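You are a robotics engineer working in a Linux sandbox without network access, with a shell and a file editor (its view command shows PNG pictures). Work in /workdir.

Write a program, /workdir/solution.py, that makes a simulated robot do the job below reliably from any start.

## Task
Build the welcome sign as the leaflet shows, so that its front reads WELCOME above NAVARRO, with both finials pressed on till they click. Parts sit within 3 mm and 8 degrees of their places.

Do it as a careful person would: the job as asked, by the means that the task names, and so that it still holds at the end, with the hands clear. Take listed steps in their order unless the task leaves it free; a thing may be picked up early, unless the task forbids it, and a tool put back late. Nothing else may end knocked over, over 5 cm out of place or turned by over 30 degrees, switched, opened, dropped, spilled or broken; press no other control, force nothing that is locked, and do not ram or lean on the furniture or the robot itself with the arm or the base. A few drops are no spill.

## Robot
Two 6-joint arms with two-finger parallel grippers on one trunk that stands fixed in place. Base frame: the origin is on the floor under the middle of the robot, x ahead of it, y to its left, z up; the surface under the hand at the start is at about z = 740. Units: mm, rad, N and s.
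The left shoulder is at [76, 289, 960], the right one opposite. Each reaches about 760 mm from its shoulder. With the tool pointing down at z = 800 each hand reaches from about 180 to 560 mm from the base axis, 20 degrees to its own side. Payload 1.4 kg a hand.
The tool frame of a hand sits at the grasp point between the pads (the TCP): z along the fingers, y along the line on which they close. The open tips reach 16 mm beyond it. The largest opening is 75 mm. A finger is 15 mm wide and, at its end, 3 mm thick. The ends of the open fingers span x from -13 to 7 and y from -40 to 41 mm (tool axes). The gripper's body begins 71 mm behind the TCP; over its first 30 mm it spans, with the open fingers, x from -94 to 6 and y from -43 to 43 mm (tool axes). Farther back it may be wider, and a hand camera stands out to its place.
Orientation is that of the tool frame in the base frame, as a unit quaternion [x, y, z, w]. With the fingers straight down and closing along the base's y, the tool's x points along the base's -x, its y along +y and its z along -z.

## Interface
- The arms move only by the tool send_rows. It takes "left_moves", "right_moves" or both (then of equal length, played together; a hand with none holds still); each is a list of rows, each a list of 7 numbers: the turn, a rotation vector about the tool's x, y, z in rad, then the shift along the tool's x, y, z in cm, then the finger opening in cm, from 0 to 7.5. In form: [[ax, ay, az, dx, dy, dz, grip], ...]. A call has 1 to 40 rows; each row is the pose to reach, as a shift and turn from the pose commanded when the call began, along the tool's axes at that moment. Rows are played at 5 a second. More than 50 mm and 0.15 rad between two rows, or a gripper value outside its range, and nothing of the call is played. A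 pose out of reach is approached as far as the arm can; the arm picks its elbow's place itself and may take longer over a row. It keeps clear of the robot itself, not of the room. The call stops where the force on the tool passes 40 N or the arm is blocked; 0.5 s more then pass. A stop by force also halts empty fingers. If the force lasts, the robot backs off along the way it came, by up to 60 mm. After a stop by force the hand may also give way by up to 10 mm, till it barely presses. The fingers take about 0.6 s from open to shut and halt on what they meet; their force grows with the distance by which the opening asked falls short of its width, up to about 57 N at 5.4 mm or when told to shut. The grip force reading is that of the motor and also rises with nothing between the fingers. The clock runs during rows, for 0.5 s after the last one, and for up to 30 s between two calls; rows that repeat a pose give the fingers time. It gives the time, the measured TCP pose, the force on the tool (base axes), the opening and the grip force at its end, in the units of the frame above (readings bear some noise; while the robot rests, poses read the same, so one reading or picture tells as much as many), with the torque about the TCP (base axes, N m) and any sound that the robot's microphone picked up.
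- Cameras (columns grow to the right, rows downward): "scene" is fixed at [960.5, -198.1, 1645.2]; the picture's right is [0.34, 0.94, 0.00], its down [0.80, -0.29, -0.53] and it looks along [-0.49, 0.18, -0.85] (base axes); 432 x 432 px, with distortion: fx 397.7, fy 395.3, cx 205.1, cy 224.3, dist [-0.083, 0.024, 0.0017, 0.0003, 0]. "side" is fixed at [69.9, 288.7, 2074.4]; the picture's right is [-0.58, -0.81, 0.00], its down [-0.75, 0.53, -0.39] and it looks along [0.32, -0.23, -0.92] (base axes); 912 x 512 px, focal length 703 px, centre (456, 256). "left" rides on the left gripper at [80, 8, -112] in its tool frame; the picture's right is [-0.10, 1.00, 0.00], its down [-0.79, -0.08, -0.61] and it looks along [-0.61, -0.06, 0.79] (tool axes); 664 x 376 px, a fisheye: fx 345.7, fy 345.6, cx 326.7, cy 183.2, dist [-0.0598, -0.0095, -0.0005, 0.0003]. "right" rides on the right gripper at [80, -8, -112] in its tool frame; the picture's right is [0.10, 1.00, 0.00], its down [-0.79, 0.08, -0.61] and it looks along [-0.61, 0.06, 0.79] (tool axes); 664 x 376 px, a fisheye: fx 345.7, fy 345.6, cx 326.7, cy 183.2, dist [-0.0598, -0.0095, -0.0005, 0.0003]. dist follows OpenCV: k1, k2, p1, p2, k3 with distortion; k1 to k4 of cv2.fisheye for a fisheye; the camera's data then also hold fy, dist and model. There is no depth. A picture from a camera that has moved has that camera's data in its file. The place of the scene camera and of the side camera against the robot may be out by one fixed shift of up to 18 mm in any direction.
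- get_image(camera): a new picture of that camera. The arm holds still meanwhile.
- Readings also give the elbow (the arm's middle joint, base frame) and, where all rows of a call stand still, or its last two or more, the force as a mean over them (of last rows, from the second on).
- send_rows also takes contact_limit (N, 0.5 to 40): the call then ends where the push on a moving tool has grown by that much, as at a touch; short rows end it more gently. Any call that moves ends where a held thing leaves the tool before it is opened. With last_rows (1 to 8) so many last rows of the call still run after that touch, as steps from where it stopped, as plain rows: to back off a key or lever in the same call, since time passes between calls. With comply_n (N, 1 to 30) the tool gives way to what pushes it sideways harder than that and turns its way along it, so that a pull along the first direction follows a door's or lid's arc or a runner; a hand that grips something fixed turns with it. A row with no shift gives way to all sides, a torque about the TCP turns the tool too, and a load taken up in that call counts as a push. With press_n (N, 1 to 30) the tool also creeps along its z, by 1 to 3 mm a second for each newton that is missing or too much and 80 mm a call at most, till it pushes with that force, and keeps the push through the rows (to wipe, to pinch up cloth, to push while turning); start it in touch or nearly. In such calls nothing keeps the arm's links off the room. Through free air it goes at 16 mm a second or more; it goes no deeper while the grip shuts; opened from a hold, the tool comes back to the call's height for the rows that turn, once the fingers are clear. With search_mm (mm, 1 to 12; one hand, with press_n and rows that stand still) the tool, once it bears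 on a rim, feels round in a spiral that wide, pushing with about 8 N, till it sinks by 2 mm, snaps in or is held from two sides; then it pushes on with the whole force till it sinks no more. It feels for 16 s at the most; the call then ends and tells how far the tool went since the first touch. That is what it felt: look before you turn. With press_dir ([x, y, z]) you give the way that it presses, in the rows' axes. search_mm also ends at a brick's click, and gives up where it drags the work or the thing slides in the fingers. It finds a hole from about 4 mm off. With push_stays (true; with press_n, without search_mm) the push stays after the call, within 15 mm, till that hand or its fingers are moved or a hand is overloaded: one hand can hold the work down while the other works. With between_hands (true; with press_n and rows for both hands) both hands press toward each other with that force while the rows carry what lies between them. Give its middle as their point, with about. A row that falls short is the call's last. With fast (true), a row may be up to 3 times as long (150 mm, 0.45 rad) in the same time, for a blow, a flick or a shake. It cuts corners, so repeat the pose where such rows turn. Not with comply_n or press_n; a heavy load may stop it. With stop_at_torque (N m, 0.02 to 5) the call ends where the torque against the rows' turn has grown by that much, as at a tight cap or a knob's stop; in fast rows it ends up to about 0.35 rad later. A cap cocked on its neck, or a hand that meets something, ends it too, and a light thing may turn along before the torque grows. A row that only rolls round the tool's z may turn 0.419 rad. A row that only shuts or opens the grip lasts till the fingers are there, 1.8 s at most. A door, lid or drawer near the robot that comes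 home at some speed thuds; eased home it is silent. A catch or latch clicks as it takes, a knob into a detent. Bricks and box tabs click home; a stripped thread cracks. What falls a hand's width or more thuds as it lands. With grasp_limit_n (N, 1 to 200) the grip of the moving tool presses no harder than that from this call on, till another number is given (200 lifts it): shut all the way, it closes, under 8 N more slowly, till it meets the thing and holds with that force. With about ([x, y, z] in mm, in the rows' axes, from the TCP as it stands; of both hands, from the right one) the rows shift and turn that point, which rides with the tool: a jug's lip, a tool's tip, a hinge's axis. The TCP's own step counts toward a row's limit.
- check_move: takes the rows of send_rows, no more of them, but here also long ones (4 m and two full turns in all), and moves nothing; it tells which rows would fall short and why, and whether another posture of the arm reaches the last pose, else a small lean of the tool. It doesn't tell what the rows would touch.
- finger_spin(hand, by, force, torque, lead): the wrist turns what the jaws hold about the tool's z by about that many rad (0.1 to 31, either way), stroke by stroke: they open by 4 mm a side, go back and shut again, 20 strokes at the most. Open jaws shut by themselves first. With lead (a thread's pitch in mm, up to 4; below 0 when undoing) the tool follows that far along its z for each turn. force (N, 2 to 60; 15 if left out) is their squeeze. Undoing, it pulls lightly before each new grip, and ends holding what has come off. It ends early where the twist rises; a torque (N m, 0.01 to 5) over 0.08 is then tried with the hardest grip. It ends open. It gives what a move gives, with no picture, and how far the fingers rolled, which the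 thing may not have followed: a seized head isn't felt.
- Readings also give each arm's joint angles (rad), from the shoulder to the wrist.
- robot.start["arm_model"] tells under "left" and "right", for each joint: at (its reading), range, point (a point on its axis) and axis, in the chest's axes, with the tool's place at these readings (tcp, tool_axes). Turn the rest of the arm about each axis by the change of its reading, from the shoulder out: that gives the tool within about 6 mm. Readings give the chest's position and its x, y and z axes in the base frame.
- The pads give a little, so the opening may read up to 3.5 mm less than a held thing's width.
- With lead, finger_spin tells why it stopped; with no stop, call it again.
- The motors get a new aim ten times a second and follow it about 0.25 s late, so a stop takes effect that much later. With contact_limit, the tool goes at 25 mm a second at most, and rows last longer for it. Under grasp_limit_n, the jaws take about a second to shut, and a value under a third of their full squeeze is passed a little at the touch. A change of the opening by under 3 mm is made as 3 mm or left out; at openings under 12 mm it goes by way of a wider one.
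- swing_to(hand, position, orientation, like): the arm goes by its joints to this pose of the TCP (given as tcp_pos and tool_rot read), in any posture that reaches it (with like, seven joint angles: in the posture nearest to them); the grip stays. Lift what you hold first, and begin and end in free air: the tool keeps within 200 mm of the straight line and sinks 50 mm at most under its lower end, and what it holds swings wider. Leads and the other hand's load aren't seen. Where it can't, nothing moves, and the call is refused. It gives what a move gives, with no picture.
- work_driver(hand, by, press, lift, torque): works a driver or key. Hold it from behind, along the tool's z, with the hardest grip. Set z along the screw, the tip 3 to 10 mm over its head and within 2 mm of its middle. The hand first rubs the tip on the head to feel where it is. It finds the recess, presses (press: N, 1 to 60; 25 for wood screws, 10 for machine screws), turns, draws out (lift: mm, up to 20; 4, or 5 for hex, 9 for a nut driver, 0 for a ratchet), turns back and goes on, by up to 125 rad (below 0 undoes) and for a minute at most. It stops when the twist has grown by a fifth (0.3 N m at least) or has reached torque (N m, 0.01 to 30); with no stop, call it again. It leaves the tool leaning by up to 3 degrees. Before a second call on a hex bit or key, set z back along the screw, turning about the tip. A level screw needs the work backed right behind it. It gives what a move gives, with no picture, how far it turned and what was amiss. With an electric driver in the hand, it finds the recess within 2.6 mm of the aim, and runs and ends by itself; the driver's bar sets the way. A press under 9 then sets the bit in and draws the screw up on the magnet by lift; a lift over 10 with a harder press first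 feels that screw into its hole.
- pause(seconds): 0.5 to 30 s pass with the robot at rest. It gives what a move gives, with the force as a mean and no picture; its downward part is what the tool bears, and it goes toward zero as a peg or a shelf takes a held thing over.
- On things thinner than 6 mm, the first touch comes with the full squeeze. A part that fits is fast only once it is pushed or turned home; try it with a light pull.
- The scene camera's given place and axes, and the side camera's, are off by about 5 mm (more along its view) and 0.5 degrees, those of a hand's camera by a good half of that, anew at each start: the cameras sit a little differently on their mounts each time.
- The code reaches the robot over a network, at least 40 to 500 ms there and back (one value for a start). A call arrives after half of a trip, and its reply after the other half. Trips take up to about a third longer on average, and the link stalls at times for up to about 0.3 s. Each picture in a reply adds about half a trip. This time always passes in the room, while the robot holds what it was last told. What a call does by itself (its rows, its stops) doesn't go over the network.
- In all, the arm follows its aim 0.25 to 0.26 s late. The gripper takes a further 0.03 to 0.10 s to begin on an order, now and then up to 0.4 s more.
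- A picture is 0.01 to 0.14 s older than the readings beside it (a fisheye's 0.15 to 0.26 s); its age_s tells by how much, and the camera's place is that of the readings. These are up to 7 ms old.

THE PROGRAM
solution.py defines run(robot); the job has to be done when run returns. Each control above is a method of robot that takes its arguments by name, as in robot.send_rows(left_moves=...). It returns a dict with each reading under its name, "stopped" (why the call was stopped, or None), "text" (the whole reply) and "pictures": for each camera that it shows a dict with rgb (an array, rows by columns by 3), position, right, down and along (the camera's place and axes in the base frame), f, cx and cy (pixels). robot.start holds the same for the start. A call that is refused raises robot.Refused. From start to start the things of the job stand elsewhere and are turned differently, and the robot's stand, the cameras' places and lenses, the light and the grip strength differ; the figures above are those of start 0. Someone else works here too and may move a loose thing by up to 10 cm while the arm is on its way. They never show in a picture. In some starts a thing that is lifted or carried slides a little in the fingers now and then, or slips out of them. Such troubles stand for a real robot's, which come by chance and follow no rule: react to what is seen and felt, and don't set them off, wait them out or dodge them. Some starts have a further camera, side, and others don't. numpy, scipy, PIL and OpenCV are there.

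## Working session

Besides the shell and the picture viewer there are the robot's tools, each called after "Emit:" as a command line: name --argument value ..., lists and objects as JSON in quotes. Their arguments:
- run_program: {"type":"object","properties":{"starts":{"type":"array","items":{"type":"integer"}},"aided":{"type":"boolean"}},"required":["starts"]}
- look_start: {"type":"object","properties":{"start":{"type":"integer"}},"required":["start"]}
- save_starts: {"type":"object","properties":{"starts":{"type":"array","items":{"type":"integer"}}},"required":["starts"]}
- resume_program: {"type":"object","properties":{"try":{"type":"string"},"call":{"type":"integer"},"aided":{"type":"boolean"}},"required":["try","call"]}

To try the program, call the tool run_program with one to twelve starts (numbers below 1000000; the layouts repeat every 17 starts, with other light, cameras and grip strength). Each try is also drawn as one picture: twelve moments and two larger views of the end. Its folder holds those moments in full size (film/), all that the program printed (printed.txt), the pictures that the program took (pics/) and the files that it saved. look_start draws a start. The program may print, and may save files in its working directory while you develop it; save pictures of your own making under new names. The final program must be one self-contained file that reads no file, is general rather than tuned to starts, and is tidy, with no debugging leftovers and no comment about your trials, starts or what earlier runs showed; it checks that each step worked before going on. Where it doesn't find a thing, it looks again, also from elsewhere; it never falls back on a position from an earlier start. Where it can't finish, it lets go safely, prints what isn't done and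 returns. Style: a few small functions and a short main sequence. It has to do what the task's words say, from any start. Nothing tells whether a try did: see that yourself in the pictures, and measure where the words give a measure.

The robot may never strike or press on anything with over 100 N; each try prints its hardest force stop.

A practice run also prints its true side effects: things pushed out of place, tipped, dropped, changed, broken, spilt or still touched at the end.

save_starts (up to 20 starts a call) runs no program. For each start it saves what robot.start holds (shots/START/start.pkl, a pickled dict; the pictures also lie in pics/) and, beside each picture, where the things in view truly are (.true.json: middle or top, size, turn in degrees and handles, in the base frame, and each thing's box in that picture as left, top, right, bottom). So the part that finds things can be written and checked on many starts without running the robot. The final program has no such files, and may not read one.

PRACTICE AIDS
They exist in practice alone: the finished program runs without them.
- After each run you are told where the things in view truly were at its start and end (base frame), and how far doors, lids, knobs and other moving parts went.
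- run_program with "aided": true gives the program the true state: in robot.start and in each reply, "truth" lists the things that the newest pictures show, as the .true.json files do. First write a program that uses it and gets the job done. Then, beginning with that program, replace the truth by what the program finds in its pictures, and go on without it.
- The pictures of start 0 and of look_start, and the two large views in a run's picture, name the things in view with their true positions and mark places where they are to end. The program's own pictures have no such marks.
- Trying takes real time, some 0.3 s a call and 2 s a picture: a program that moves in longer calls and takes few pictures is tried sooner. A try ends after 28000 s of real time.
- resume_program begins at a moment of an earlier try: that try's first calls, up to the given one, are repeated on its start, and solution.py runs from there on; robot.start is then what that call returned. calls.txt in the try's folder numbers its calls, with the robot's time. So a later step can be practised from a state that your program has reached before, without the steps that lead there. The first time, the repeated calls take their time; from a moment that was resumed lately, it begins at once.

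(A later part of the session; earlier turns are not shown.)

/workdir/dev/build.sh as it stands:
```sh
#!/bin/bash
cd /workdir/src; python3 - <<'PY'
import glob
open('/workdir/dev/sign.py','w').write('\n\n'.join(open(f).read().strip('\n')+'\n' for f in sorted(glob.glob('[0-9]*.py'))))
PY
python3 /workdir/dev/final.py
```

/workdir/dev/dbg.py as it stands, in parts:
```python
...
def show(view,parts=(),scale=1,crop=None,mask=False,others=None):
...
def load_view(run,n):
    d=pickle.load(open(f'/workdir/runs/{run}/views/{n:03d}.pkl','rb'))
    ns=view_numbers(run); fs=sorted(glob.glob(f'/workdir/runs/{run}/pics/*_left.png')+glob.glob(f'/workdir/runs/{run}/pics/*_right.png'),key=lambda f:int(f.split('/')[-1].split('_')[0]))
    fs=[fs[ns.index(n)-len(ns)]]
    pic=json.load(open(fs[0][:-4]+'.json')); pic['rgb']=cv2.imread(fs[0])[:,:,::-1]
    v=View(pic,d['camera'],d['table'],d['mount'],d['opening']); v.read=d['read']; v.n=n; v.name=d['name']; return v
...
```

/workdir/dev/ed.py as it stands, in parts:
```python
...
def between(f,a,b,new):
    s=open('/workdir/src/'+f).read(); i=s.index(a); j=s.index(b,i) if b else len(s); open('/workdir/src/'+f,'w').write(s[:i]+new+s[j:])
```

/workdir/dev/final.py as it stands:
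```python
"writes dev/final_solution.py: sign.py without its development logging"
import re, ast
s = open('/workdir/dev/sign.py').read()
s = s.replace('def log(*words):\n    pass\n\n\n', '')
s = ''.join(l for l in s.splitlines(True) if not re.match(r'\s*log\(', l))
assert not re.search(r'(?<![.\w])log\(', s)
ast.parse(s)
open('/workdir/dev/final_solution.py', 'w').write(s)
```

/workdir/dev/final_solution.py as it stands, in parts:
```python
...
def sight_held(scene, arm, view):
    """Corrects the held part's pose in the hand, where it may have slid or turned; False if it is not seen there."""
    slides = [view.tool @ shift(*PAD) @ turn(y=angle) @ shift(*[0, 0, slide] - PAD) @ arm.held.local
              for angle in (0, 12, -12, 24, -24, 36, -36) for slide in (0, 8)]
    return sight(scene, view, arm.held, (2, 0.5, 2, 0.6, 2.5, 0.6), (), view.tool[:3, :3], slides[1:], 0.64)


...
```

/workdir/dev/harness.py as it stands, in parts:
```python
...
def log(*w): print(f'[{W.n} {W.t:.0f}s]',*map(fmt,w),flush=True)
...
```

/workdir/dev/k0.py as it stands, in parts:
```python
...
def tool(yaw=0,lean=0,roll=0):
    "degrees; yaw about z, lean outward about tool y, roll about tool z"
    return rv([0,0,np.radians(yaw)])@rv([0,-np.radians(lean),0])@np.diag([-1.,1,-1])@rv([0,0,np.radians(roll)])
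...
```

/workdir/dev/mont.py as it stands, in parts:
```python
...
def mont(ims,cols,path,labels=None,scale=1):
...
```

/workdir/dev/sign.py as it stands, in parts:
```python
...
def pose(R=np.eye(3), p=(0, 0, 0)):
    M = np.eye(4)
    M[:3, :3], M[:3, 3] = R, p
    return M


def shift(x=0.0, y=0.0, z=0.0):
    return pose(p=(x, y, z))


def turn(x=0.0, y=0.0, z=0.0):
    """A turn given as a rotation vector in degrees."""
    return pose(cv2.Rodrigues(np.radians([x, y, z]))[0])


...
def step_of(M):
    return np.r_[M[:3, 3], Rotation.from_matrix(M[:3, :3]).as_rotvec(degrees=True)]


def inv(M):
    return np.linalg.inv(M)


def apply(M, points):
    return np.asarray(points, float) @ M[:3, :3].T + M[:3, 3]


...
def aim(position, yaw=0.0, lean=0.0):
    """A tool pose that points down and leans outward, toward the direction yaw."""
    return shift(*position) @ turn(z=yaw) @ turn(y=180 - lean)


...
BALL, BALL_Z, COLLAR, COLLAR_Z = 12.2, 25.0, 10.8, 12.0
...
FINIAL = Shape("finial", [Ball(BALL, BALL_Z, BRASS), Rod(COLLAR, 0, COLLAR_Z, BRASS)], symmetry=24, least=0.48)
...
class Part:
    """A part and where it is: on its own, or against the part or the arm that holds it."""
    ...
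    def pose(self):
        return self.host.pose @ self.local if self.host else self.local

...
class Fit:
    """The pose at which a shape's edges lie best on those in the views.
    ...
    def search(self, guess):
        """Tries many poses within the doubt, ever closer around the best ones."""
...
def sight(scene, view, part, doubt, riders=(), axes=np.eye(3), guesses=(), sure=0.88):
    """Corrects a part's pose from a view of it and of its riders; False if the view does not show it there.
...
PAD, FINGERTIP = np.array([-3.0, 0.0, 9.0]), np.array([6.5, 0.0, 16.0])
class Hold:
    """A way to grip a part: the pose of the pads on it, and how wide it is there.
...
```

```bash
cd /workdir/dev; cat > z2.py <<'E'
from harness import *
import sys
ims=[];names=[]
for a in sys.argv[1:]:
    run,n=a.split(':'); v=load_view(run,int(n))
    ims.append(show(v,scale=2,crop=(apply(v.tool,np.array([0,0,8.])),300,300))); names.append(a)
mont(ims,5,'/workdir/tmp/a.png',names,1)
E
python3 z2.py 025_start3:363 025_start7:395 029_start22:587 029_start22:599 029_start22:614 029_start22:623 030_start29:329 030_start29:357 030_start29:360 037_start47:521 037_start47:523 037_start53:427 040_start65:376 044_start72:380 044_start72:518; for a in 025_start3:363 025_start7:395 030_start29:329 030_start29:357 037_start47:521 040_start65:376; do r=${a%:*}; n=${a#*:}; echo == $a; grep -n "^\[$n " ../runs/$r/log.txt | head -1 | cut -d: -f1 | xargs -I{} sh -c "sed -n \$(({}-5)),\$(({}+8))p ../runs/$r/log.txt | cut -c1-150"; done
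```

```text
== 025_start3:363
[360 797s]    settled [ 0.61  0.23 -0.59] [-0.09  0.03 -0.5   0.38  0.16  0.11]
[361 797s]    sight finial [ 0.03 -1.39  0.51 -0.83  0.05 -0.02] 0.76 33
[361 797s]    sight rail [ 0.69  1.   -1.41 -0.32 -0.09 -0.04] 0.90 358
[361 797s]    miss [-0.71 -2.97  1.06 -1.26  0.21 -0.21]
[362 801s]    settled [-0.04  0.01  0.92] [-0.03  0.01 -0.31  0.03  0.04 -0.04]
[363 801s]    sight finial [-0.49  4.47 -0.28 19.94  0.33  0.38] 0.78 23
[363 801s]    sight rail [-0.    0.4  -1.05 -0.32 -0.1  -0.05] 0.90 355
[363 801s]    miss [-0.73  4.13 -1.6  19.64  0.54  0.61]
[364 805s]    settled [-0.69  0.22 -0.32] [ 0.04 -0.07 -0.32  0.09 -0.13  0.05]
[365 805s]    sight finial [ 0.55  6.08 -9.59  6.62 -0.6   0.08] 0.73 22
[365 805s]    sight rail [-0.79 -0.58 -1.8  -0.1  -0.12  0.15] 0.92 359
[365 805s]    miss [ 1.01  7.39 -8.85  6.39 -0.43  0.02]
[366 809s]    settled [ 0.31  0.63 -1.46] [ 0.11 -0.13 -0.17  0.05 -0.23  0.14]
[368 820s]    on pins [-0.26  3.65  7.85  0.91 -0.12  0.07]
== 025_start7:395
[389 947s]    settled [-4.66  2.46 -3.3 ] [ 0.1  -1.07  1.13 -1.81  1.01 -0.78]
[390 950s]    settled [-0.89  0.27  1.4 ] [ 0.13 -1.31  2.02 -2.04  0.3  -0.76]
[391 950s]    sight finial [-2.11  4.64  3.31 -0.01  0.04 -0.27] 0.70 43
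[392 954s]    at grip [ 2.32  0.    2.55  0.1   0.16 -0.02]
[393 956s]    gripped 23.20 [ 2.27  0.23  2.36  0.1   0.16 -0.02]
[395 958s]    sight finial [-0.25  9.56  3.16 28.46  0.16  0.05] 0.79 24
[396] send_rows stopped=None {'left hand out of reach, approached as far as the arm can': 'row 12 (row 12: joint 4 at its end (1 is at the shoulder); 
[396 962s] TROUBLE the left arm fell short of its goal
[399 969s]    sight finial [ 0.14 -0.75  3.87  2.02 -0.21  0.  ] 0.92 26
[400 974s]    settled [-2.25 -1.26 -5.15] [ 0.11 -1.44  2.04 -1.88  0.24 -0.8 ]
[401 977s]    settled [-0.98 -0.34 -1.49] [-0.11 -0.19  0.54 -0.48  0.22 -0.22]
[402 980s]    sunk -8.65
[407 992s] == advance 9
[407 992s] take finial left [328.6 -53.5 740. ]/129.4/1.1 lean 14.10 final True
== 030_start29:329
[321 668s] take finial right [ 590.1 -263.7  740. ]/-90.0/0.0 lean 20.02 final True
[324 680s]    settled [-0.56 -0.31 -0.74] [ 0.03 -0.04 -0.1  -0.12 -0.   -0.11]
[325 680s]    sight finial [-1.83  4.1  -0.76  0.06 -0.01  0.18] 0.74 53
[326 683s]    at grip [ 1.7   0.48  1.75  0.12  0.23 -0.01]
[327 685s]    gripped 22.80 [ 1.83  0.57  1.24  0.13  0.35 -0.01]
[329 686s]    sight finial [-0.14 16.26  0.95 32.67  0.33  0.08] 0.83 35
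[329 686s]    to [315.9 -91.3 740. ]/1.8/0.0
[332 697s]    sight finial [ 0.14 -0.88  3.97  0.49 -0.3   0.  ] 0.76 38
[333 700s]    settled [-0.72 -0.81 -0.56] [ 0.    0.11 -0.3   0.14 -0.   -0.08]
[334 703s]    sunk -3.49
[337 709s] == advance 9
[337 709s] take finial left [313.9 -90.3 740. ]/136.8/0.0 lean 20.00 final True
[340 723s]    settled [-2.36  2.03 -3.21] [ 0.02 -0.51  0.16 -0.64  0.19 -0.04]
[341 726s]    settled [-1.3   0.89 -1.32] [ 0.06 -0.26  0.17 -0.35 -0.05 -0.06]
== 030_start29:357
[349 745s] take finial left [311.9 -85.6 735.3]/136.3/0.0 lean 25.04 final True
[352 759s]    settled [-0.14  0.01  0.1 ] [-0.   -0.2   0.25 -0.29  0.01 -0.14]
[353 759s]    sight finial [ 3.23 -3.87 -3.11 -0.01  0.01 -0.19] 0.57 53
[354 762s]    at grip [ 1.85 -0.23  1.71 -0.1   0.01  0.02]
[355 764s]    gripped 22.60 [ 1.93 -0.58  1.71  0.01  0.05  0.  ]
[357 766s]    sight finial [ 0.08 -0.56 -1.07 -0.03 -0.   -0.  ] 0.27 37
[357 766s] TROUBLE the finial has slid in the fingers
[360 770s]    sight finial [ 0.12 -0.77 -1.21 -0.04 -0.   -0.  ] 0.24 37
[361 773s]    settled [-0.03 -0.28 -0.58] [ 0.   -0.13  0.11 -0.1  -0.02  0.01]
[362 776s]    sunk 7.75
[363 779s]    sunk 0.71
[366 784s] lost finial [310.6 -62.6 740. ]/162.4/0.0
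[377 801s] stray [308. -64. 750.]
[383 808s]    seen finial [304.4 -66.5 739.8]/-170.2/0.8 0.67
== 037_start47:521
[515 1148s]    settled [-1.12 -1.25 -2.67] [-0.13 -0.04 -0.17 -0.03  0.15 -0.09]
[516 1150s]    settled [0.68 0.59 2.15] [-0.15  0.06  0.02 -0.09 -0.03 -0.06]
[517 1150s]    sight finial [-2.81 -1.62  2.53  0.38  0.54  0.02] 0.83 58
[518 1154s]    at grip [ 1.75  0.49  0.74 -0.02 -0.17 -0.27]
[519 1155s]    gripped 23.10 [ 1.24  0.55  0.58 -0.12 -0.11 -0.29]
[521 1157s]    sight finial [ 0.96  0.3   0.    0.19 -0.16  0.  ] 0.45 37
[521 1157s]    to [ 371.3 -163.9  750.8]/-78.1/86.0
[523 1161s]    sight finial [-16.61  -0.31   7.67  -0.19  45.07  -0.05] 0.70 40
[524 1167s]    settled [-0.55 -0.57  1.24] [-0.14  0.02 -0.22  0.12  0.04 -0.02]
[525 1169s]    sunk 0.31
[528 1175s] == advance 8
[528 1175s] take finial right [ 369.6 -165.6  750.8]/101.9/86.0 lean 33.50 final False
[530 1188s]    settled [-1.3  -0.02 -1.67] [-0.17 -0.25  0.02  0.06  0.06 -0.02]
[531 1188s]    sight finial [ 0.16  0.62  2.77  1.44 -0.16 -0.1 ] 0.27 59
== 040_start65:376
[370 786s]    sight finial [ 5.88  0.26 -2.09 -0.01 -0.04  0.19] 0.89 55
[371 790s]    at grip [-1.69  2.15 -0.09 -0.23 -0.39  0.03]
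[372 792s]    gripped 23.10 [-1.12  0.94 -0.24  0.01 -0.1  -0.19]
[374 793s]    sight finial [-1.42 -0.13  0.38 -0.07  2.64  0.  ] 0.93 45
[374 793s]    to [ 592.6 -238.6  740. ]/15.4/0.0
[376 799s]    sight finial [ 0.    0.04  0.14  0.    0.62 -0.  ] 0.27 45
[377 802s]    sunk 16.42
[378 805s]    sunk 3.61
[379 808s]    sunk 0.59
[382 813s] lost finial [ 591.2 -241.3  740. ]/15.4/0.0
[390 823s]    sight base [ 4.03 -0.43  1.41 -0.04 -0.47  0.34] 0.88 506
[390 823s] stray [ 596. -242.  751.]
[396 833s]    seen finial [ 589.5 -243.9  739.9]/-89.6/0.7 0.92
[396 833s]    seen finial [ 572.7 -238.5  750.7]/-101.1/85.9 0.46Traceback (most recent call last):
  File "/workdir/dev/z2.py", line 5, in <module>
    run,n=a.split(':'); v=load_view(run,int(n))
                          ~~~~~~~~~^^^^^^^^^^^^
  File "/workdir/dev/dbg.py", line 27, in load_view
    fs=[fs[ns.index(n)-len(ns)]]
        ~~^^^^^^^^^^^^^^^^^^^^^
IndexError: list index out of range
```

View /workdir/tmp/a.png

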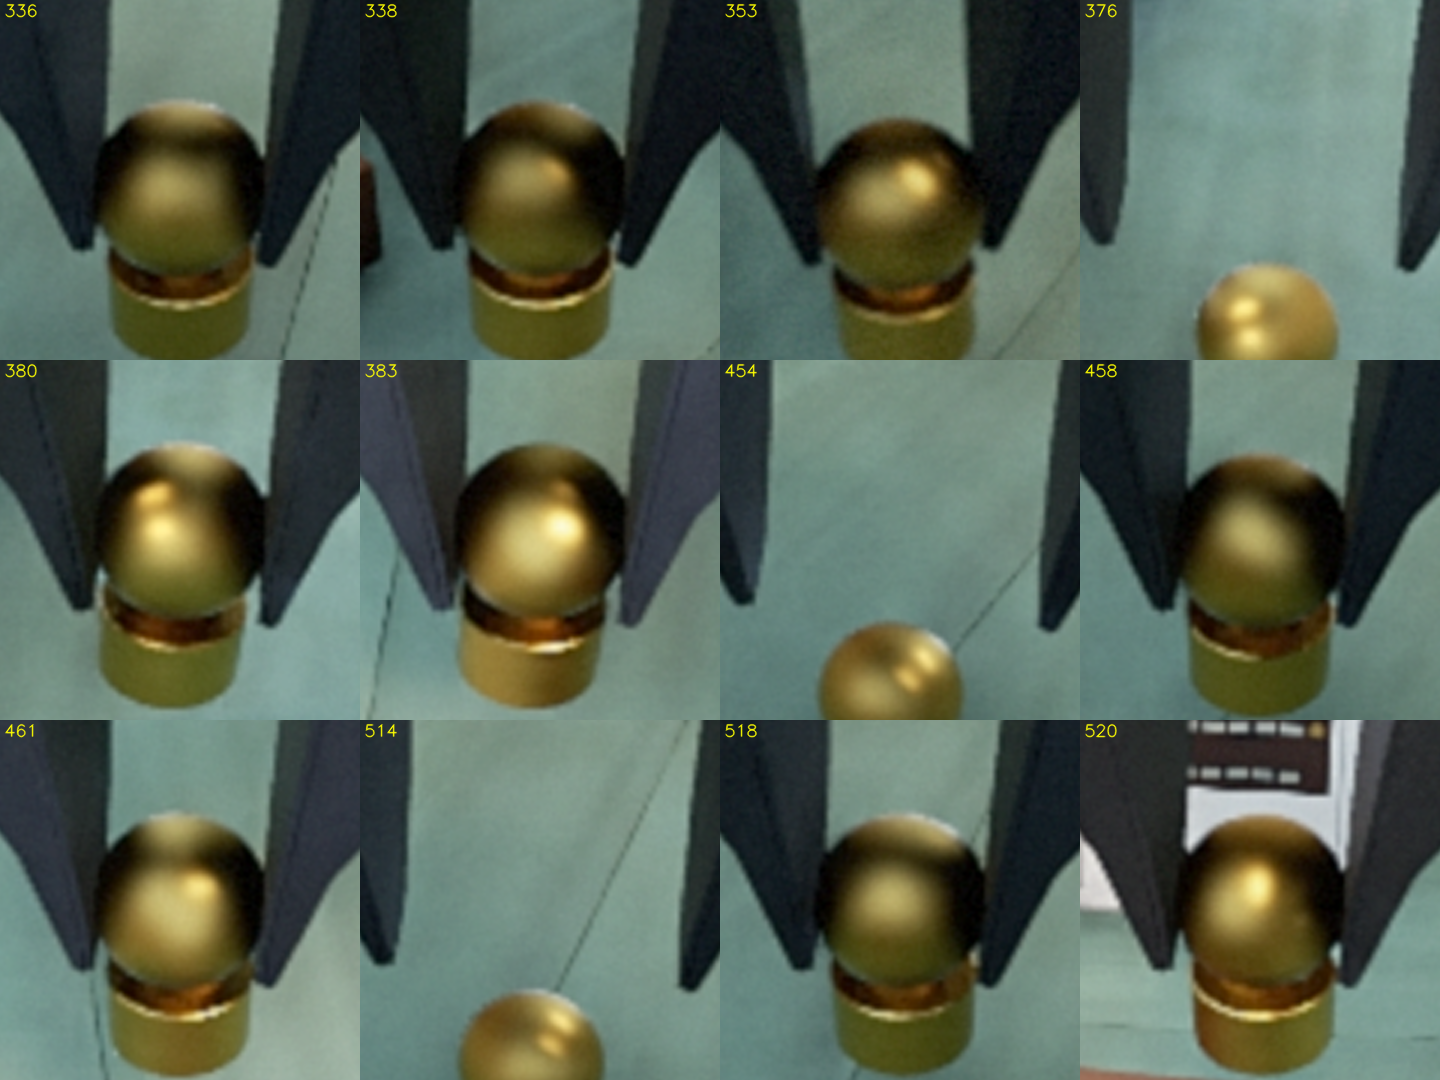

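```bash
cd /workdir/dev; sed -n 385,470p final_solution.py; for r in 025_start3 029_start22 030_start29 037_start47 040_start65 037_start53; do echo $r $(ls ../runs/$r/pics 2>/dev/null | wc -l); done; df -h /workdir | tail -1
```

```text
    """The colour of the green table in a camera's picture."""
    smooth = cv2.GaussianBlur(rgb.astype(np.float32), (0, 0), 2) + 1
    red, green = smooth[..., 0], smooth[..., 1]
    lit = green > 50
    greenest = np.percentile((red / green)[lit], 15)
    return np.median(smooth[lit & (red / green < greenest + 0.06)], axis=0)


class View:
    """A hand camera's picture, with the camera's pose and maps of the colours in it."""

    def __init__(self, picture, camera, table, mount, opening):
        self.focal = np.array([picture["f"], picture["fy"]])
        self.middle, self.bend = np.array([picture["cx"], picture["cy"]]), np.array(picture["dist"])
        self.camera, self.tool = camera, camera @ inv(mount)
        self.rgb, self.balance = np.ascontiguousarray(picture["rgb"], np.uint8), np.float32([0.81, 1, 0.835] / table)
        red, green, blue = cv2.split(cv2.GaussianBlur(self.rgb * self.balance, (0, 0), 0.8) + 0.06)
        warm, cold = np.log(red / green), np.log(blue / green)
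        tint = warm + 0.4 * cold  # from green to red, and much the same in blue shade and in yellow sun
        brass = ramp(cold, -0.42, -0.55) * ramp(tint, 0.15, 0.07) * ramp(warm, -0.1, 0.0)
        colours = (ramp(tint, -0.195, -0.135) * ramp(tint, 0.13, 0.07) * ramp(cold, -0.3, -0.2),
                   np.maximum(ramp(warm, 0.15, 0.27) * ramp(tint, -0.05, 0.03), ramp(tint, 0.08, 0.15)),
                   ramp(warm, 0.0, 0.08) * ramp(cold, -0.1, -0.2) * ramp(tint, -0.15, -0.08) * ramp(tint, 0.24, 0.16),
                   brass, ramp(tint, -0.135, -0.195) * (1 - brass), ramp(green, 0.75, 0.55))
        self.colours = [np.uint8(255 * colour) for colour in colours]
        self.lens = self.lens_mask()
        self.clear = blank(self.lens, (self.project(apply(self.tool, hull)) for hull in hand_hulls(opening)))
        self.clear = cv2.erode(self.clear, np.ones((3, 3)))

    def lens_mask(self):
        """Where the fisheye's circle holds a picture."""
        inside = np.zeros(self.rgb.shape[:2], np.uint8)
        cv2.circle(inside, tuple(int(c) for c in self.middle), int(0.93 * self.focal[0]), 255, -1)
        inside[:4], inside[-4:], inside[:, :4], inside[:, -4:] = 0, 0, 0, 0
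        return inside

    @property
    def eye(self):
        return self.camera[:3, 3]

    def project(self, points):
        x, y, z = np.moveaxis((points - self.eye) @ self.camera[:3, :3], -1, 0)
        radius = np.hypot(x, y) + 1e-9
        angle = np.minimum(np.arctan2(radius, z), 1.45)
        scale = angle * np.polyval([*self.bend[::-1], 1], angle * angle) / radius
        return np.stack([x * scale, y * scale], -1) * self.focal + self.middle

    def light(self, pixels):
        """The picture at these pixels, balanced so that the table has the same colour in every camera."""
        return sample(self.rgb, pixels, cv2.INTER_CUBIC) * 255 * self.balance

    def shows(self, points):
        """Which of the points lie in the picture and clear of the gripper."""
        return sample(self.clear, self.project(np.reshape(points, (1, -1, 3))))[0] > 0.99

    def pixels_at(self, height):
        """Where the places of the table's map, raised by a height, lie in the picture."""
        coarse = self.project(plane(shift(z=TABLE + height), MAP_X[::2] + CELL / 2, MAP_Y[::2] + CELL / 2))
        return cv2.resize(np.float32(coarse), (len(MAP_X), len(MAP_Y)))


def blank(mask, groups):
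    """A copy of a mask, with the convex hull of each group of pixels set to 0."""
    mask = mask.copy()
    for pixels in groups:
        cv2.fillConvexPoly(mask, cv2.convexHull(np.int32(pixels.round())), 0)
    return mask


def sample(image, pixels, smooth=cv2.INTER_LINEAR):
    """The image's values, from 0 to 1, at pixels given as an array of shape (n, m, 2)."""
    return cv2.remap(image, np.float32(pixels), None, smooth) / np.float32(255)


def plane(M, xs, ys):
    """The grid of points xs by ys in a pose's x-y plane."""
    return apply(M, np.stack([*np.meshgrid(xs, ys), np.zeros((len(ys), len(xs)))], -1))


def cover(view, solid, where, others):
    """How much of a part's solid the view shows in its colour; 1 if the view cannot tell."""
    points = apply(where, solid.centre + 0.65 * (solid.points - solid.centre))
    seen = view.shows(points) & ~blocked(points, view.eye, others)
    if seen.mean() < 0.7 or np.linalg.norm(points[0] - view.eye) > 330:
        return 1.0
    return sample(view.colours[solid.colour], view.project(points[None, seen])).mean()
025_start3 0
029_start22 404
030_start29 360
037_start47 446
040_start65 346
037_start53 332
/dev/vda        252G   12G   70G  15% /
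```

```bash
cd /workdir/dev; grep -n "^def holds_for\|^def holds\|^class Hold\|^def aim" -A28 final_solution.py | sed -n 1,130p
```

```text
89:def aim(position, yaw=0.0, lean=0.0):
90-    """A tool pose that points down and leans outward, toward the direction yaw."""
91-    return shift(*position) @ turn(z=yaw) @ turn(y=180 - lean)
92-
93-
94-def ramp(x, low, high):
95-    return np.clip((x - low) / (high - low), 0, 1)
96-
97-
98-# ---------------------------------------------------------------- kinematics
99-
100-UPPER_ARM, FOREARM, FOREARM_BEND = 264.0, np.hypot(245, 60), np.degrees(np.arctan2(60, 245))
101-WRIST, REACH, CRANK = 74.0, 166.2, 44.0
102-JOINT_LOW = np.array([-110, -85, FOREARM_BEND + 14, -86, -85, -115])
103-JOINT_HIGH = np.array([110, 115, 170, 86, 85, 115])
104-
105-
106-def hinge(axis, degrees):
107-    """Turns about the x, y or z axis (0, 1 or 2), for one angle or many."""
108-    i, j, angle = (axis + 1) % 3, (axis + 2) % 3, np.radians(degrees)
109-    M = np.zeros(np.shape(angle) + (4, 4))
110-    M[..., i, i] = M[..., j, j] = np.cos(angle)
111-    M[..., j, i], M[..., i, j], M[..., axis, axis], M[..., 3, 3] = np.sin(angle), -np.sin(angle), 1, 1
112-    return M
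113-
114-
115-LINKS = ((2, shift(20)), (1, shift(z=UPPER_ARM) @ turn(y=-90)), (1, shift(245, 0, 60)), (1, shift(WRIST)),
116-         (2, np.eye(4)), (0, shift(REACH, 0, -CRANK) @ turn(y=90)))
117-
--
1394:class Hold:
1395-    """A way to grip a part: the pose of the pads on it, and how wide it is there.
1396-
1397-    Only a hold that is final suits the part's place in the sign.
1398-    """
1399-
1400-    def __init__(self, pads, width, cost, final=False):
1401-        self.grip = pads @ shift(*-PAD)
1402-        self.width, self.opening, self.cost, self.final = width, width + 16, cost, final
1403-
1404-
1405:def holds_around(z, reach, axes, width, cost=2):
1406-    """Holds from all round the y axes of these turns, with the pads drawn toward the hand."""
1407-    facings = [axis @ turn(y=lean) for axis in axes for lean in np.arange(0, 360, 7.5)]
1408-    return [Hold(shift(*[0, 0, z] - np.clip(1.6 * facing[:3, 2], -1, 1) * reach) @ facing, width, cost) for facing in facings]
1409-
1410-
1411-def slot_pinch(y, lean):
1412-    """The hold on what lies between two slots, with a fingertip's corner as deep in each as it goes."""
1413-    slope = np.tan(np.radians(lean))
1414-    depth = SLOT[1] / (slope + 1 / slope)
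1415-    corner = aim((0, y - SLOT[1] / 2 + depth * slope, -depth), 90, lean)
1416-    return Hold(corner @ shift(*PAD - FINGERTIP), 2 * PITCH - SLOT[0], abs(lean - 30) / 10, lean < 51)
1417-
1418-
1419-HOLDS = {
1420-    BLOCK: [Hold(aim((0, 0, 40), 90, lean), 32, abs(lean - 25) / 10 + 12 * (lean > 35), True) for lean in range(15, 46, 5)]
1421-    + [hold for axes, width in (([turn(z=90), turn(z=-90)], 32), ([turn(), turn(z=180)], 16), ([FORWARD, BACKWARD], 46))
1422-       for hold in holds_around(23, (10, 5, 17), axes, width)],
1423-    POST: [Hold(aim((0, 0, 58), 90, lean), 24, abs(lean - 19) / 4 + 25 * (lean > 25), True) for lean in range(15, 36, 5)]
1424-    + holds_around(58, (3, 3, 8), [turn()], 24)
1425-    + [Hold(aim((0, 0, 103), yaw, lean), 10, 3) for yaw in range(0, 90, 15) for lean in range(10, 140, 10)],
1426-    FINIAL: [Hold(aim((0, 0, BALL_Z), 90, lean), 24, abs(lean - 20) / 5, True) for lean in range(10, 36, 5)]
1427-    + holds_around(BALL_Z, 0, [turn()], 24) + holds_around(BALL_Z, 0, [turn(x=-25), turn(x=25)], 24, 4)
1428-    + holds_around(18.5, 0, [FORWARD, BACKWARD], 37, 6)[::48],
1429-    RAIL: [slot_pinch(0, lean) for lean in (25, 30, 35, 40, 45, 52)]
1430-    + [Hold(aim((0, 0, -8), 0, lean), 32, 3) for lean in range(-10, 41, 10)]
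1431-    + [Hold(shift(z=-11) @ side @ aim((0, 0, 10), 0, lean), 22, 3)
1432-       for side in (FORWARD, BACKWARD) for lean in range(-10, 41, 10)],
1433-    BASE: [slot_pinch(-ROW_Y, lean) for lean in range(25, 51, 5)]}
```

```bash
cd /workdir/dev; ./build.sh >/dev/null; cat > t71.py <<'E'
"in-hand finial views with a final hold: collar cover and edge share at the pose as taken"
from harness import *
import re,os,sys
rows=[]
for f in sorted(glob.glob('/workdir/runs/0[2-4][0-9]_start*/log.txt')):
    run=f.split('/')[3]
    if not os.path.isdir(f'/workdir/runs/{run}/views') or not glob.glob(f'/workdir/runs/{run}/pics/*'): continue
    L=open(f).read().splitlines(); held=None; name=None
    for l in L:
        m=re.match(r'\[(\d+) (\d+)s\]',l)
        if not m: continue
        n=int(m.group(1))
        if ' take ' in l:
            name=l.split('take ')[1].split(' left')[0].split(' right')[0]; held=None
            lean=re.search(r'lean ([\d.-]+)',l); final='final True' in l
        if 'gripped' in l and final: held=name; k=0
        if 'seated?' in l or '== adv' in l or 'DEV' in l: held=None
        if held=='finial' and 'sight finial [' in l:
            k+=1
            rows.append((run,n,k,round(float(lean.group(1))/5)*5))
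print(len(rows)); pickle.dump(rows,open('/workdir/tmp/finial_views.pkl','wb'))
old=sign.cover; out=[]
for run,n,k,lean in rows:
    try: v=load_view(run,n)
    except Exception as e: continue
    hold=Hold(aim((0,0,BALL_Z),90,lean),24,0)
    guess=v.tool@inv(hold.grip)
    sign.cover=lambda *a:1
    doubt=(2,0.5,2,0.6,2.5,0.6)
    fit=Fit([v],FINIAL,guess,doubt,(),v.tool[:3,:3])
    c=old(v,FINIAL.solids[1],fit.pose,())
    st=step_of(shift(*-PAD)@inv(v.tool)@fit.pose@hold.grip@shift(*PAD))
    out.append((run,n,k,lean,fit.share,fit.count,c,np.linalg.norm(st[:3]),st[4]))
pickle.dump(out,open('/workdir/tmp/finial_fit.pkl','wb'))
A=np.array([o[4:] for o in out]); print(len(A)); print(np.percentile(A,[0,1,5,25,50,75,95,100],axis=0))
for o in out:
    if o[4]<0.64 or o[6]<0.6: print(o[:4],np.array(o[4:]))
E
time python3 t71.py
```

```text
343
343
[[ 0.25 30.    0.08  0.2  -2.2 ]
 [ 0.27 32.    0.58  0.33 -1.98]
 [ 0.52 35.    0.64  0.45 -1.5 ]
 [ 0.75 37.    0.71  0.96 -0.75]
 [ 0.84 38.    0.76  1.64 -0.35]
 [ 0.9  39.    0.83  2.54  0.11]
 [ 0.95 40.    0.95  4.29  0.72]
 [ 1.   40.    1.    4.87  2.94]]
('029_start19', 549, 1, 20) [ 0.39 38.    0.85  0.2   0.07]
('029_start19', 551, 2, 20) [ 0.5  38.    0.81  0.35 -0.27]
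('029_start19', 554, 3, 20) [ 0.58 38.    0.79  0.33 -0.67]
('029_start21', 631, 1, 20) [ 0.5  38.    0.71  3.59 -0.73]
('029_start21', 633, 2, 20) [ 0.58 38.    0.74  3.28 -0.22]
('029_start21', 1086, 1, 20) [ 0.51 39.    0.77  0.77 -0.59]
('029_start21', 1088, 2, 20) [ 0.57 40.    0.69  0.85  0.46]
('029_start21', 1090, 3, 20) [ 0.62 40.    0.67  0.85  0.01]
('029_start22', 562, 3, 20) [ 0.63 35.    0.7   1.91  0.08]
('030_start23', 339, 2, 20) [ 0.61 33.    0.81  2.06 -2.09]
('030_start25', 341, 1, 20) [ 0.36 36.    0.97  2.44 -0.34]
('030_start25', 343, 2, 20) [ 0.36 36.    0.95  2.55 -0.47]
('030_start25', 345, 3, 20) [ 0.28 36.    0.97  2.44 -0.31]
('030_start28', 349, 3, 20) [ 0.56 39.    0.72  2.54 -0.36]
('030_start29', 329, 1, 20) [ 0.61 38.    0.8   2.32 -0.2 ]
('030_start29', 357, 1, 25) [ 0.27 37.    0.08  3.76  0.11]
('030_start29', 360, 2, 25) [ 0.25 36.    0.1   3.71  0.1 ]
('035_start45', 411, 1, 20) [ 0.63 38.    0.77  3.72 -1.41]
('037_start47', 574, 3, 20) [ 0.76 37.    0.58  0.51 -0.35]
('037_start48', 437, 1, 30) [ 0.34 38.    0.92  0.45  0.2 ]
('037_start48', 465, 1, 15) [ 0.63 30.    0.75  3.34  2.92]
('037_start49', 434, 2, 20) [ 0.84 37.    0.6   1.44 -0.3 ]
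('037_start49', 437, 3, 20) [ 0.83 36.    0.59  1.42 -0.03]
('037_start49', 439, 4, 20) [ 0.92 36.    0.58  1.43 -0.35]
('037_start54', 444, 1, 20) [ 0.56 32.    0.84  4.2  -0.94]
('039_start59', 341, 1, 20) [ 0.31 35.    0.98  1.95 -0.34]
('039_start59', 343, 2, 20) [ 0.26 35.    0.98  2.   -0.34]
('039_start59', 345, 3, 20) [ 0.26 34.    0.98  1.93 -0.41]
('039_start59', 411, 3, 20) [ 0.44 39.    0.77  1.18 -0.05]
('039_start62', 339, 3, 20) [ 0.74 39.    0.59  1.21  0.76]
('040_start66', 357, 2, 20) [ 0.87 38.    0.59  1.11  0.64]
('040_start66', 359, 3, 20) [ 0.81 37.    0.59  0.75  0.27]
('040_start67', 360, 3, 20) [ 0.58 36.    0.71  0.99 -0.08]
('044_start72', 336, 1, 20) [ 0.47 38.    0.7   1.91 -0.61]
('044_start72', 380, 1, 20) [ 0.51 39.    0.69  0.93 -0.82]
('044_start72', 383, 2, 20) [ 0.57 40.    0.72  0.96 -0.45]
('044_start72', 458, 1, 20) [ 0.51 35.    0.7   0.87 -0.68]
('044_start72', 518, 1, 20) [ 0.28 36.    0.71  1.17 -1.04]
('044_start72', 520, 2, 20) [ 0.59 37.    0.94  1.57 -1.74]
('044_start72', 522, 3, 20) [ 0.56 36.    0.99  1.7  -1.65]
('044_start85', 304, 2, 20) [ 0.63 38.    0.86  1.82 -1.16]
real	0m10.773s
user	0m9.957s
sys	0m0.557s
```

```bash
cd /workdir/dev; cat > t72.py <<'E'
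from harness import *
cases=[('029_start19',549,20),('029_start21',631,20),('030_start25',341,20),('030_start29',329,20),('030_start29',357,25),('037_start48',437,30),('039_start59',343,20),('039_start59',411,20),('044_start72',380,20),('044_start72',458,20),('044_start72',518,20),('044_start72',520,20)]
ims=[];names=[]
for run,n,lean in cases:
    v=load_view(run,n); hold=Hold(aim((0,0,BALL_Z),90,lean),24,0); guess=v.tool@inv(hold.grip)
    d=np.array((2,0.5,2,0.6,2.5,0.6))
    fits=[Fit([v],FINIAL,guess,d*t,(),v.tool[:3,:3]) for t in (1,2.5)]
    print(run,n,v.name,[(round(f.share,2),step_of(shift(*-PAD)@inv(v.tool)@f.pose@hold.grip@shift(*PAD))) for f in fits])
    ims.append(show(v,[Part(FINIAL,fits[0].pose)],scale=3,crop=(apply(v.tool,np.array([0,0,8.])),360,360))); names.append(f'{run[4:]} {n} {fits[0].share:.2f}')
mont(ims,4,'/workdir/tmp/a.png',names,1)
E
python3 t72.py
```

```text
029_start19 549 left [(np.float64(0.39), array([-0.02, -0.06,  0.19,  0.03,  0.07, -0.01])), (np.float64(0.5), array([-0.56, -1.35,  1.26,  1.31, -2.23, -0.4 ]))]
029_start21 631 right [(np.float64(0.5), array([ 2.27, -0.63,  2.71,  0.36, -0.73, -0.12])), (np.float64(0.73), array([ 2.94, -0.73,  1.92,  1.31, -2.41, -0.41]))]
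030_start25 341 left [(np.float64(0.36), array([-2.01, -0.56, -1.27,  0.26, -0.34, -0.09])), (np.float64(0.74), array([ 4.02, -0.98,  6.41,  0.31, -2.1 , -0.09]))]
030_start29 329 right [(np.float64(0.61), array([ 1.7 ,  0.23,  1.56, -0.07, -0.2 ,  0.02])), (np.float64(0.62), array([ 1.38,  0.19,  3.23, -0.28, -2.12,  0.1 ]))]
030_start29 357 left [(np.float64(0.14), array([ 2.98, -0.09,  2.3 ,  0.  ,  0.11,  0.  ])), (np.float64(0.14), array([ 2.52, -0.03,  2.67, -0.  ,  0.05,  0.  ]))]
037_start48 437 left [(np.float64(0.34), array([ 0.4 , -0.19, -0.08,  0.02,  0.2 , -0.01])), (np.float64(0.49), array([ 0.12, -1.67,  0.66,  1.29, -0.14, -0.84]))]
039_start59 343 left [(np.float64(0.26), array([-1.59, -0.42, -1.14,  0.19, -0.34, -0.07])), (np.float64(0.87), array([ 5.75, -0.51,  3.54,  1.78, -2.24, -0.61]))]
039_start59 411 right [(np.float64(0.44), array([ 0.6 ,  0.67,  0.77, -0.33, -0.05,  0.11])), (np.float64(0.75), array([-0.95,  0.23,  2.92, -1.83,  0.18,  0.74]))]
044_start72 380 right [(np.float64(0.51), array([-0.83,  0.36,  0.21, -0.19, -0.82,  0.07])), (np.float64(0.55), array([-0.93,  0.22,  0.14, -0.99, -0.6 ,  0.37]))]
044_start72 458 right [(np.float64(0.51), array([ 0.01, -0.18,  0.86,  0.09, -0.68, -0.03])), (np.float64(0.53), array([ 0.34, -0.33,  0.82,  0.53, -2.49, -0.17]))]
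044_start72 518 right [(np.float64(0.28), array([ 0.17, -0.15,  1.15,  0.02, -1.04, -0.  ])), (np.float64(0.46), array([ 0.2 ,  0.2 ,  1.93,  0.22, -4.32, -0.08]))]
044_start72 520 right [(np.float64(0.59), array([-0.23, -0.23,  1.54,  0.1 , -1.74, -0.03])), (np.float64(0.89), array([-0.02, -0.43,  1.37,  1.76, -3.12, -0.61]))]
```

View /workdir/tmp/a.png

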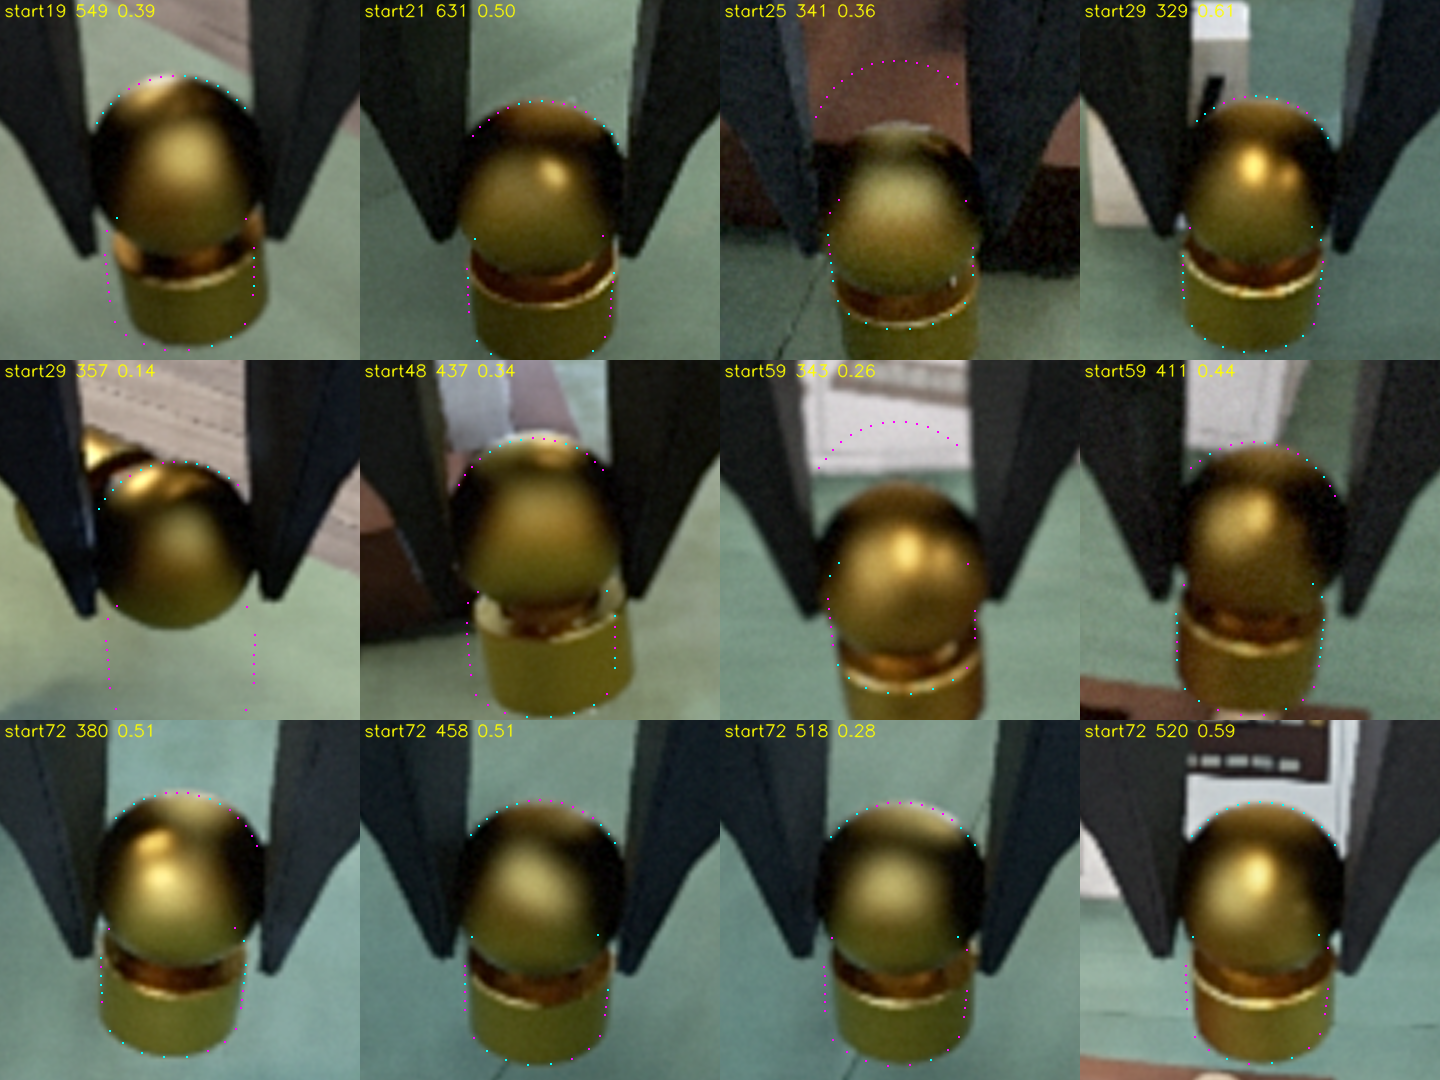

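```bash
cd /workdir/dev; cat > t73.py <<'E'
from harness import *
rows=pickle.load(open('/workdir/tmp/finial_views.pkl','rb'))
class S:
    def others(s,*a): return []
sign.log=lambda *a:None
views=[load_view(r[0],r[1]) for r in rows]
def test(doubt,angles,sure=0.64):
    out=[]; part=None
    for (run,n,k,lean),v in zip(rows,views):
        hold=Hold(aim((0,0,BALL_Z),90,lean),24,0)
        if k==1: local=inv(hold.grip)
        part=Part(FINIAL,v.tool@local)
        slides=[v.tool@shift(*PAD)@turn(y=a)@shift(*[0,0,s]-PAD)@local for a in angles for s in (0,8)]
        seen=sight(S(),v,part,doubt,(),v.tool[:3,:3],slides[1:],sure)
        new=inv(v.tool)@part.pose
        share=Fit([v],FINIAL,part.pose,np.array(doubt)*0.05,(),v.tool[:3,:3],False).share
        st=step_of(shift(*-PAD)@new@hold.grip@shift(*PAD))
        out.append((seen,share,np.linalg.norm(st[:3]),np.linalg.norm(st[3:]),np.linalg.norm((new-local)[:3,3]) if k>1 else np.nan))
        local=new
    A=np.array(out,float)
    print(doubt,angles,'not seen',[rows[i][:2] for i in np.where(A[:,0]==0)[0]])
    print('  share',np.percentile(A[:,1],[1,5,25,50]),'slide',np.percentile(A[:,2],[50,95,100]),'turn',np.percentile(A[:,3],[50,95,99,100]),'jump',np.nanpercentile(A[:,4],[50,90,99,100]))
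    print('  flagged',[(rows[i][:2],A[i,2:4]) for i in np.where((A[:,2]>9)|(A[:,3]>15))[0]])
test((2,0.5,2,0.6,2.5,0.6),(0,12,-12,24,-24,36,-36))
test((2,0.5,2,0.6,2.5,0.6),(0,))
test((2,0.5,2,1.5,2.5,1.5),(0,))
test((2,0.5,2,2.5,2.5,2.5),(0,))
test((2,0.7,2,2.5,2.5,2.5),(0,))
test((2,0.5,2,2.5,2.5,2.5),(0,12,-12,24,-24,36,-36))
E
time python3 t73.py
```

```text
(2, 0.5, 2, 0.6, 2.5, 0.6) (0, 12, -12, 24, -24, 36, -36) not seen [('030_start29', 357), ('030_start29', 360)]
  share [0.51 0.7  0.79 0.86] slide [1.82 4.74 8.2 ] turn [ 0.89  4.38 34.01 35.59] jump [ 0.33  1.02  3.65 15.31]
  flagged [(('029_start19', 549), array([ 0.83, 33.91])), (('029_start19', 551), array([ 0.7 , 34.07])), (('029_start19', 554), array([ 0.36, 33.92])), (('030_start29', 329), array([ 4.66, 32.52])), (('030_start29', 332), array([ 2.67, 32.84])), (('044_start72', 458), array([ 1.65, 33.7 ])), (('044_start72', 461), array([ 1.8 , 33.22])), (('044_start72', 518), array([ 7.91, 35.59])), (('044_start72', 520), array([ 0.94, 32.37])), (('044_start72', 522), array([ 1.02, 34.66])), (('044_start85', 304), array([ 2.53, 34.35]))]
(2, 0.5, 2, 0.6, 2.5, 0.6) (0,) not seen [('030_start29', 357), ('030_start29', 360)]
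  share [0.45 0.69 0.79 0.86] slide [1.84 4.67 8.2 ] turn [0.86 3.67 4.37 5.81] jump [0.33 1.01 2.16 3.4 ]
  flagged []
(2, 0.5, 2, 1.5, 2.5, 1.5) (0,) not seen [('030_start29', 357), ('030_start29', 360)]
  share [0.55 0.72 0.81 0.87] slide [1.83 4.68 7.64] turn [1.09 3.63 5.1  6.79] jump [0.35 1.02 2.19 3.13]
  flagged []
(2, 0.5, 2, 2.5, 2.5, 2.5) (0,) not seen [('030_start29', 357), ('030_start29', 360)]
  share [0.56 0.72 0.82 0.87] slide [1.83 4.67 8.25] turn [1.2  3.72 5.36 6.67] jump [0.35 0.91 2.17 2.87]
  flagged []
(2, 0.7, 2, 2.5, 2.5, 2.5) (0,) not seen [('030_start29', 357), ('030_start29', 360)]
  share [0.61 0.69 0.82 0.87] slide [1.79 4.66 7.29] turn [1.13 3.64 4.76 6.64] jump [0.35 0.92 2.13 2.53]
  flagged []
(2, 0.5, 2, 2.5, 2.5, 2.5) (0, 12, -12, 24, -24, 36, -36) not seen []
  share [0.64 0.72 0.82 0.87] slide [1.84 4.74 8.25] turn [ 1.23  4.25 36.23 60.35] jump [ 0.35  0.99  2.83 10.42]
  flagged [(('030_start29', 357), array([ 6.34, 36.07])), (('030_start29', 360), array([ 5.94, 60.35])), (('044_start72', 458), array([ 1.41, 33.67])), (('044_start72', 461), array([ 1.52, 36.34])), (('044_start72', 518), array([ 8.24, 35.6 ])), (('044_start72', 520), array([ 1.  , 36.67])), (('044_start72', 522), array([ 1.03, 36.82]))]
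real	1m4.804s
user	1m3.438s
sys	0m1.128s
```

```bash
cd /workdir/dev; cat ed.py; cat build.sh; grep -n "def sight_held" -A8 ../src/70_moves.py
```

```text
def sub(f,a,b,n=1):
    s=open('/workdir/src/'+f).read(); assert s.count(a)>=1,(f,a); assert n==0 or s.count(a)==n,(f,a,s.count(a)); open('/workdir/src/'+f,'w').write(s.replace(a,b))
def between(f,a,b,new):
    s=open('/workdir/src/'+f).read(); i=s.index(a); j=s.index(b,i) if b else len(s); open('/workdir/src/'+f,'w').write(s[:i]+new+s[j:])
#!/bin/bash
cd /workdir/src; python3 - <<'PY'
import glob
open('/workdir/dev/sign.py','w').write('\n\n'.join(open(f).read().strip('\n')+'\n' for f in sorted(glob.glob('[0-9]*.py'))))
PY
python3 /workdir/dev/final.py
6:def sight_held(scene, arm, view):
7-    """Corrects the held part's pose in the hand, where it may have slid or turned; False if it is not seen there."""
8-    slides = [view.tool @ shift(*PAD) @ turn(y=angle) @ shift(*[0, 0, slide] - PAD) @ arm.held.local
9-              for angle in (0, 12, -12, 24, -24, 36, -36) for slide in (0, 8)]
10-    return sight(scene, view, arm.held, (2, 0.5, 2, 0.6, 2.5, 0.6), (), view.tool[:3, :3], slides[1:], 0.64)
11-
12-
13-def check_hold(scene, arm, view):
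14-    """Raises Trouble unless the view shows the held part much as it was taken."""
```

```bash
cd /workdir/dev; python3 - <<'E'
from ed import *
between('70_moves.py','def sight_held','def check_hold','''def sight_held(scene, arm, view):
    """Corrects the held part's pose in the hand, where it may have slid or turned; False if it is not seen there.

    A finial may hang askew by its ball, and its collar's upper rim would pass for the lower one of a turned finial.
    """
    aside, askew, angles = (0.7, 2, [0]) if arm.held.shape is FINIAL else (0.5, 0.6, [0, 12, -12, 24, -24, 36, -36])
    slides = [view.tool @ shift(*PAD) @ turn(y=angle) @ shift(*[0, 0, slide] - PAD) @ arm.held.local
              for angle in angles for slide in (0, 8)]
    return sight(scene, view, arm.held, (2, aside, 2, askew, 2.5, askew), (), view.tool[:3, :3], slides[1:], 0.64)


''')
E
./build.sh; python3 unused.py; cat full.py; diff ../tmp/final_042.py final_solution.py | wc -l; cp full.py ../solution.py
```

```text
def run
arg edges eye
128 2042
[(35, '__init__'), (33, 'calibrate'), (26, 'advance'), (25, 'survey'), (22, 'take'), (21, 'search'), (21, 'put_down'), (21, 'find_again'), (21, '__init__'), (20, 'play')]
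import sys; sys.path.insert(0,'/workdir/dev')
from harness import *
def run(robot):
    w=setup(robot); checkpoints(); quiet(sign.run,w)
44
```

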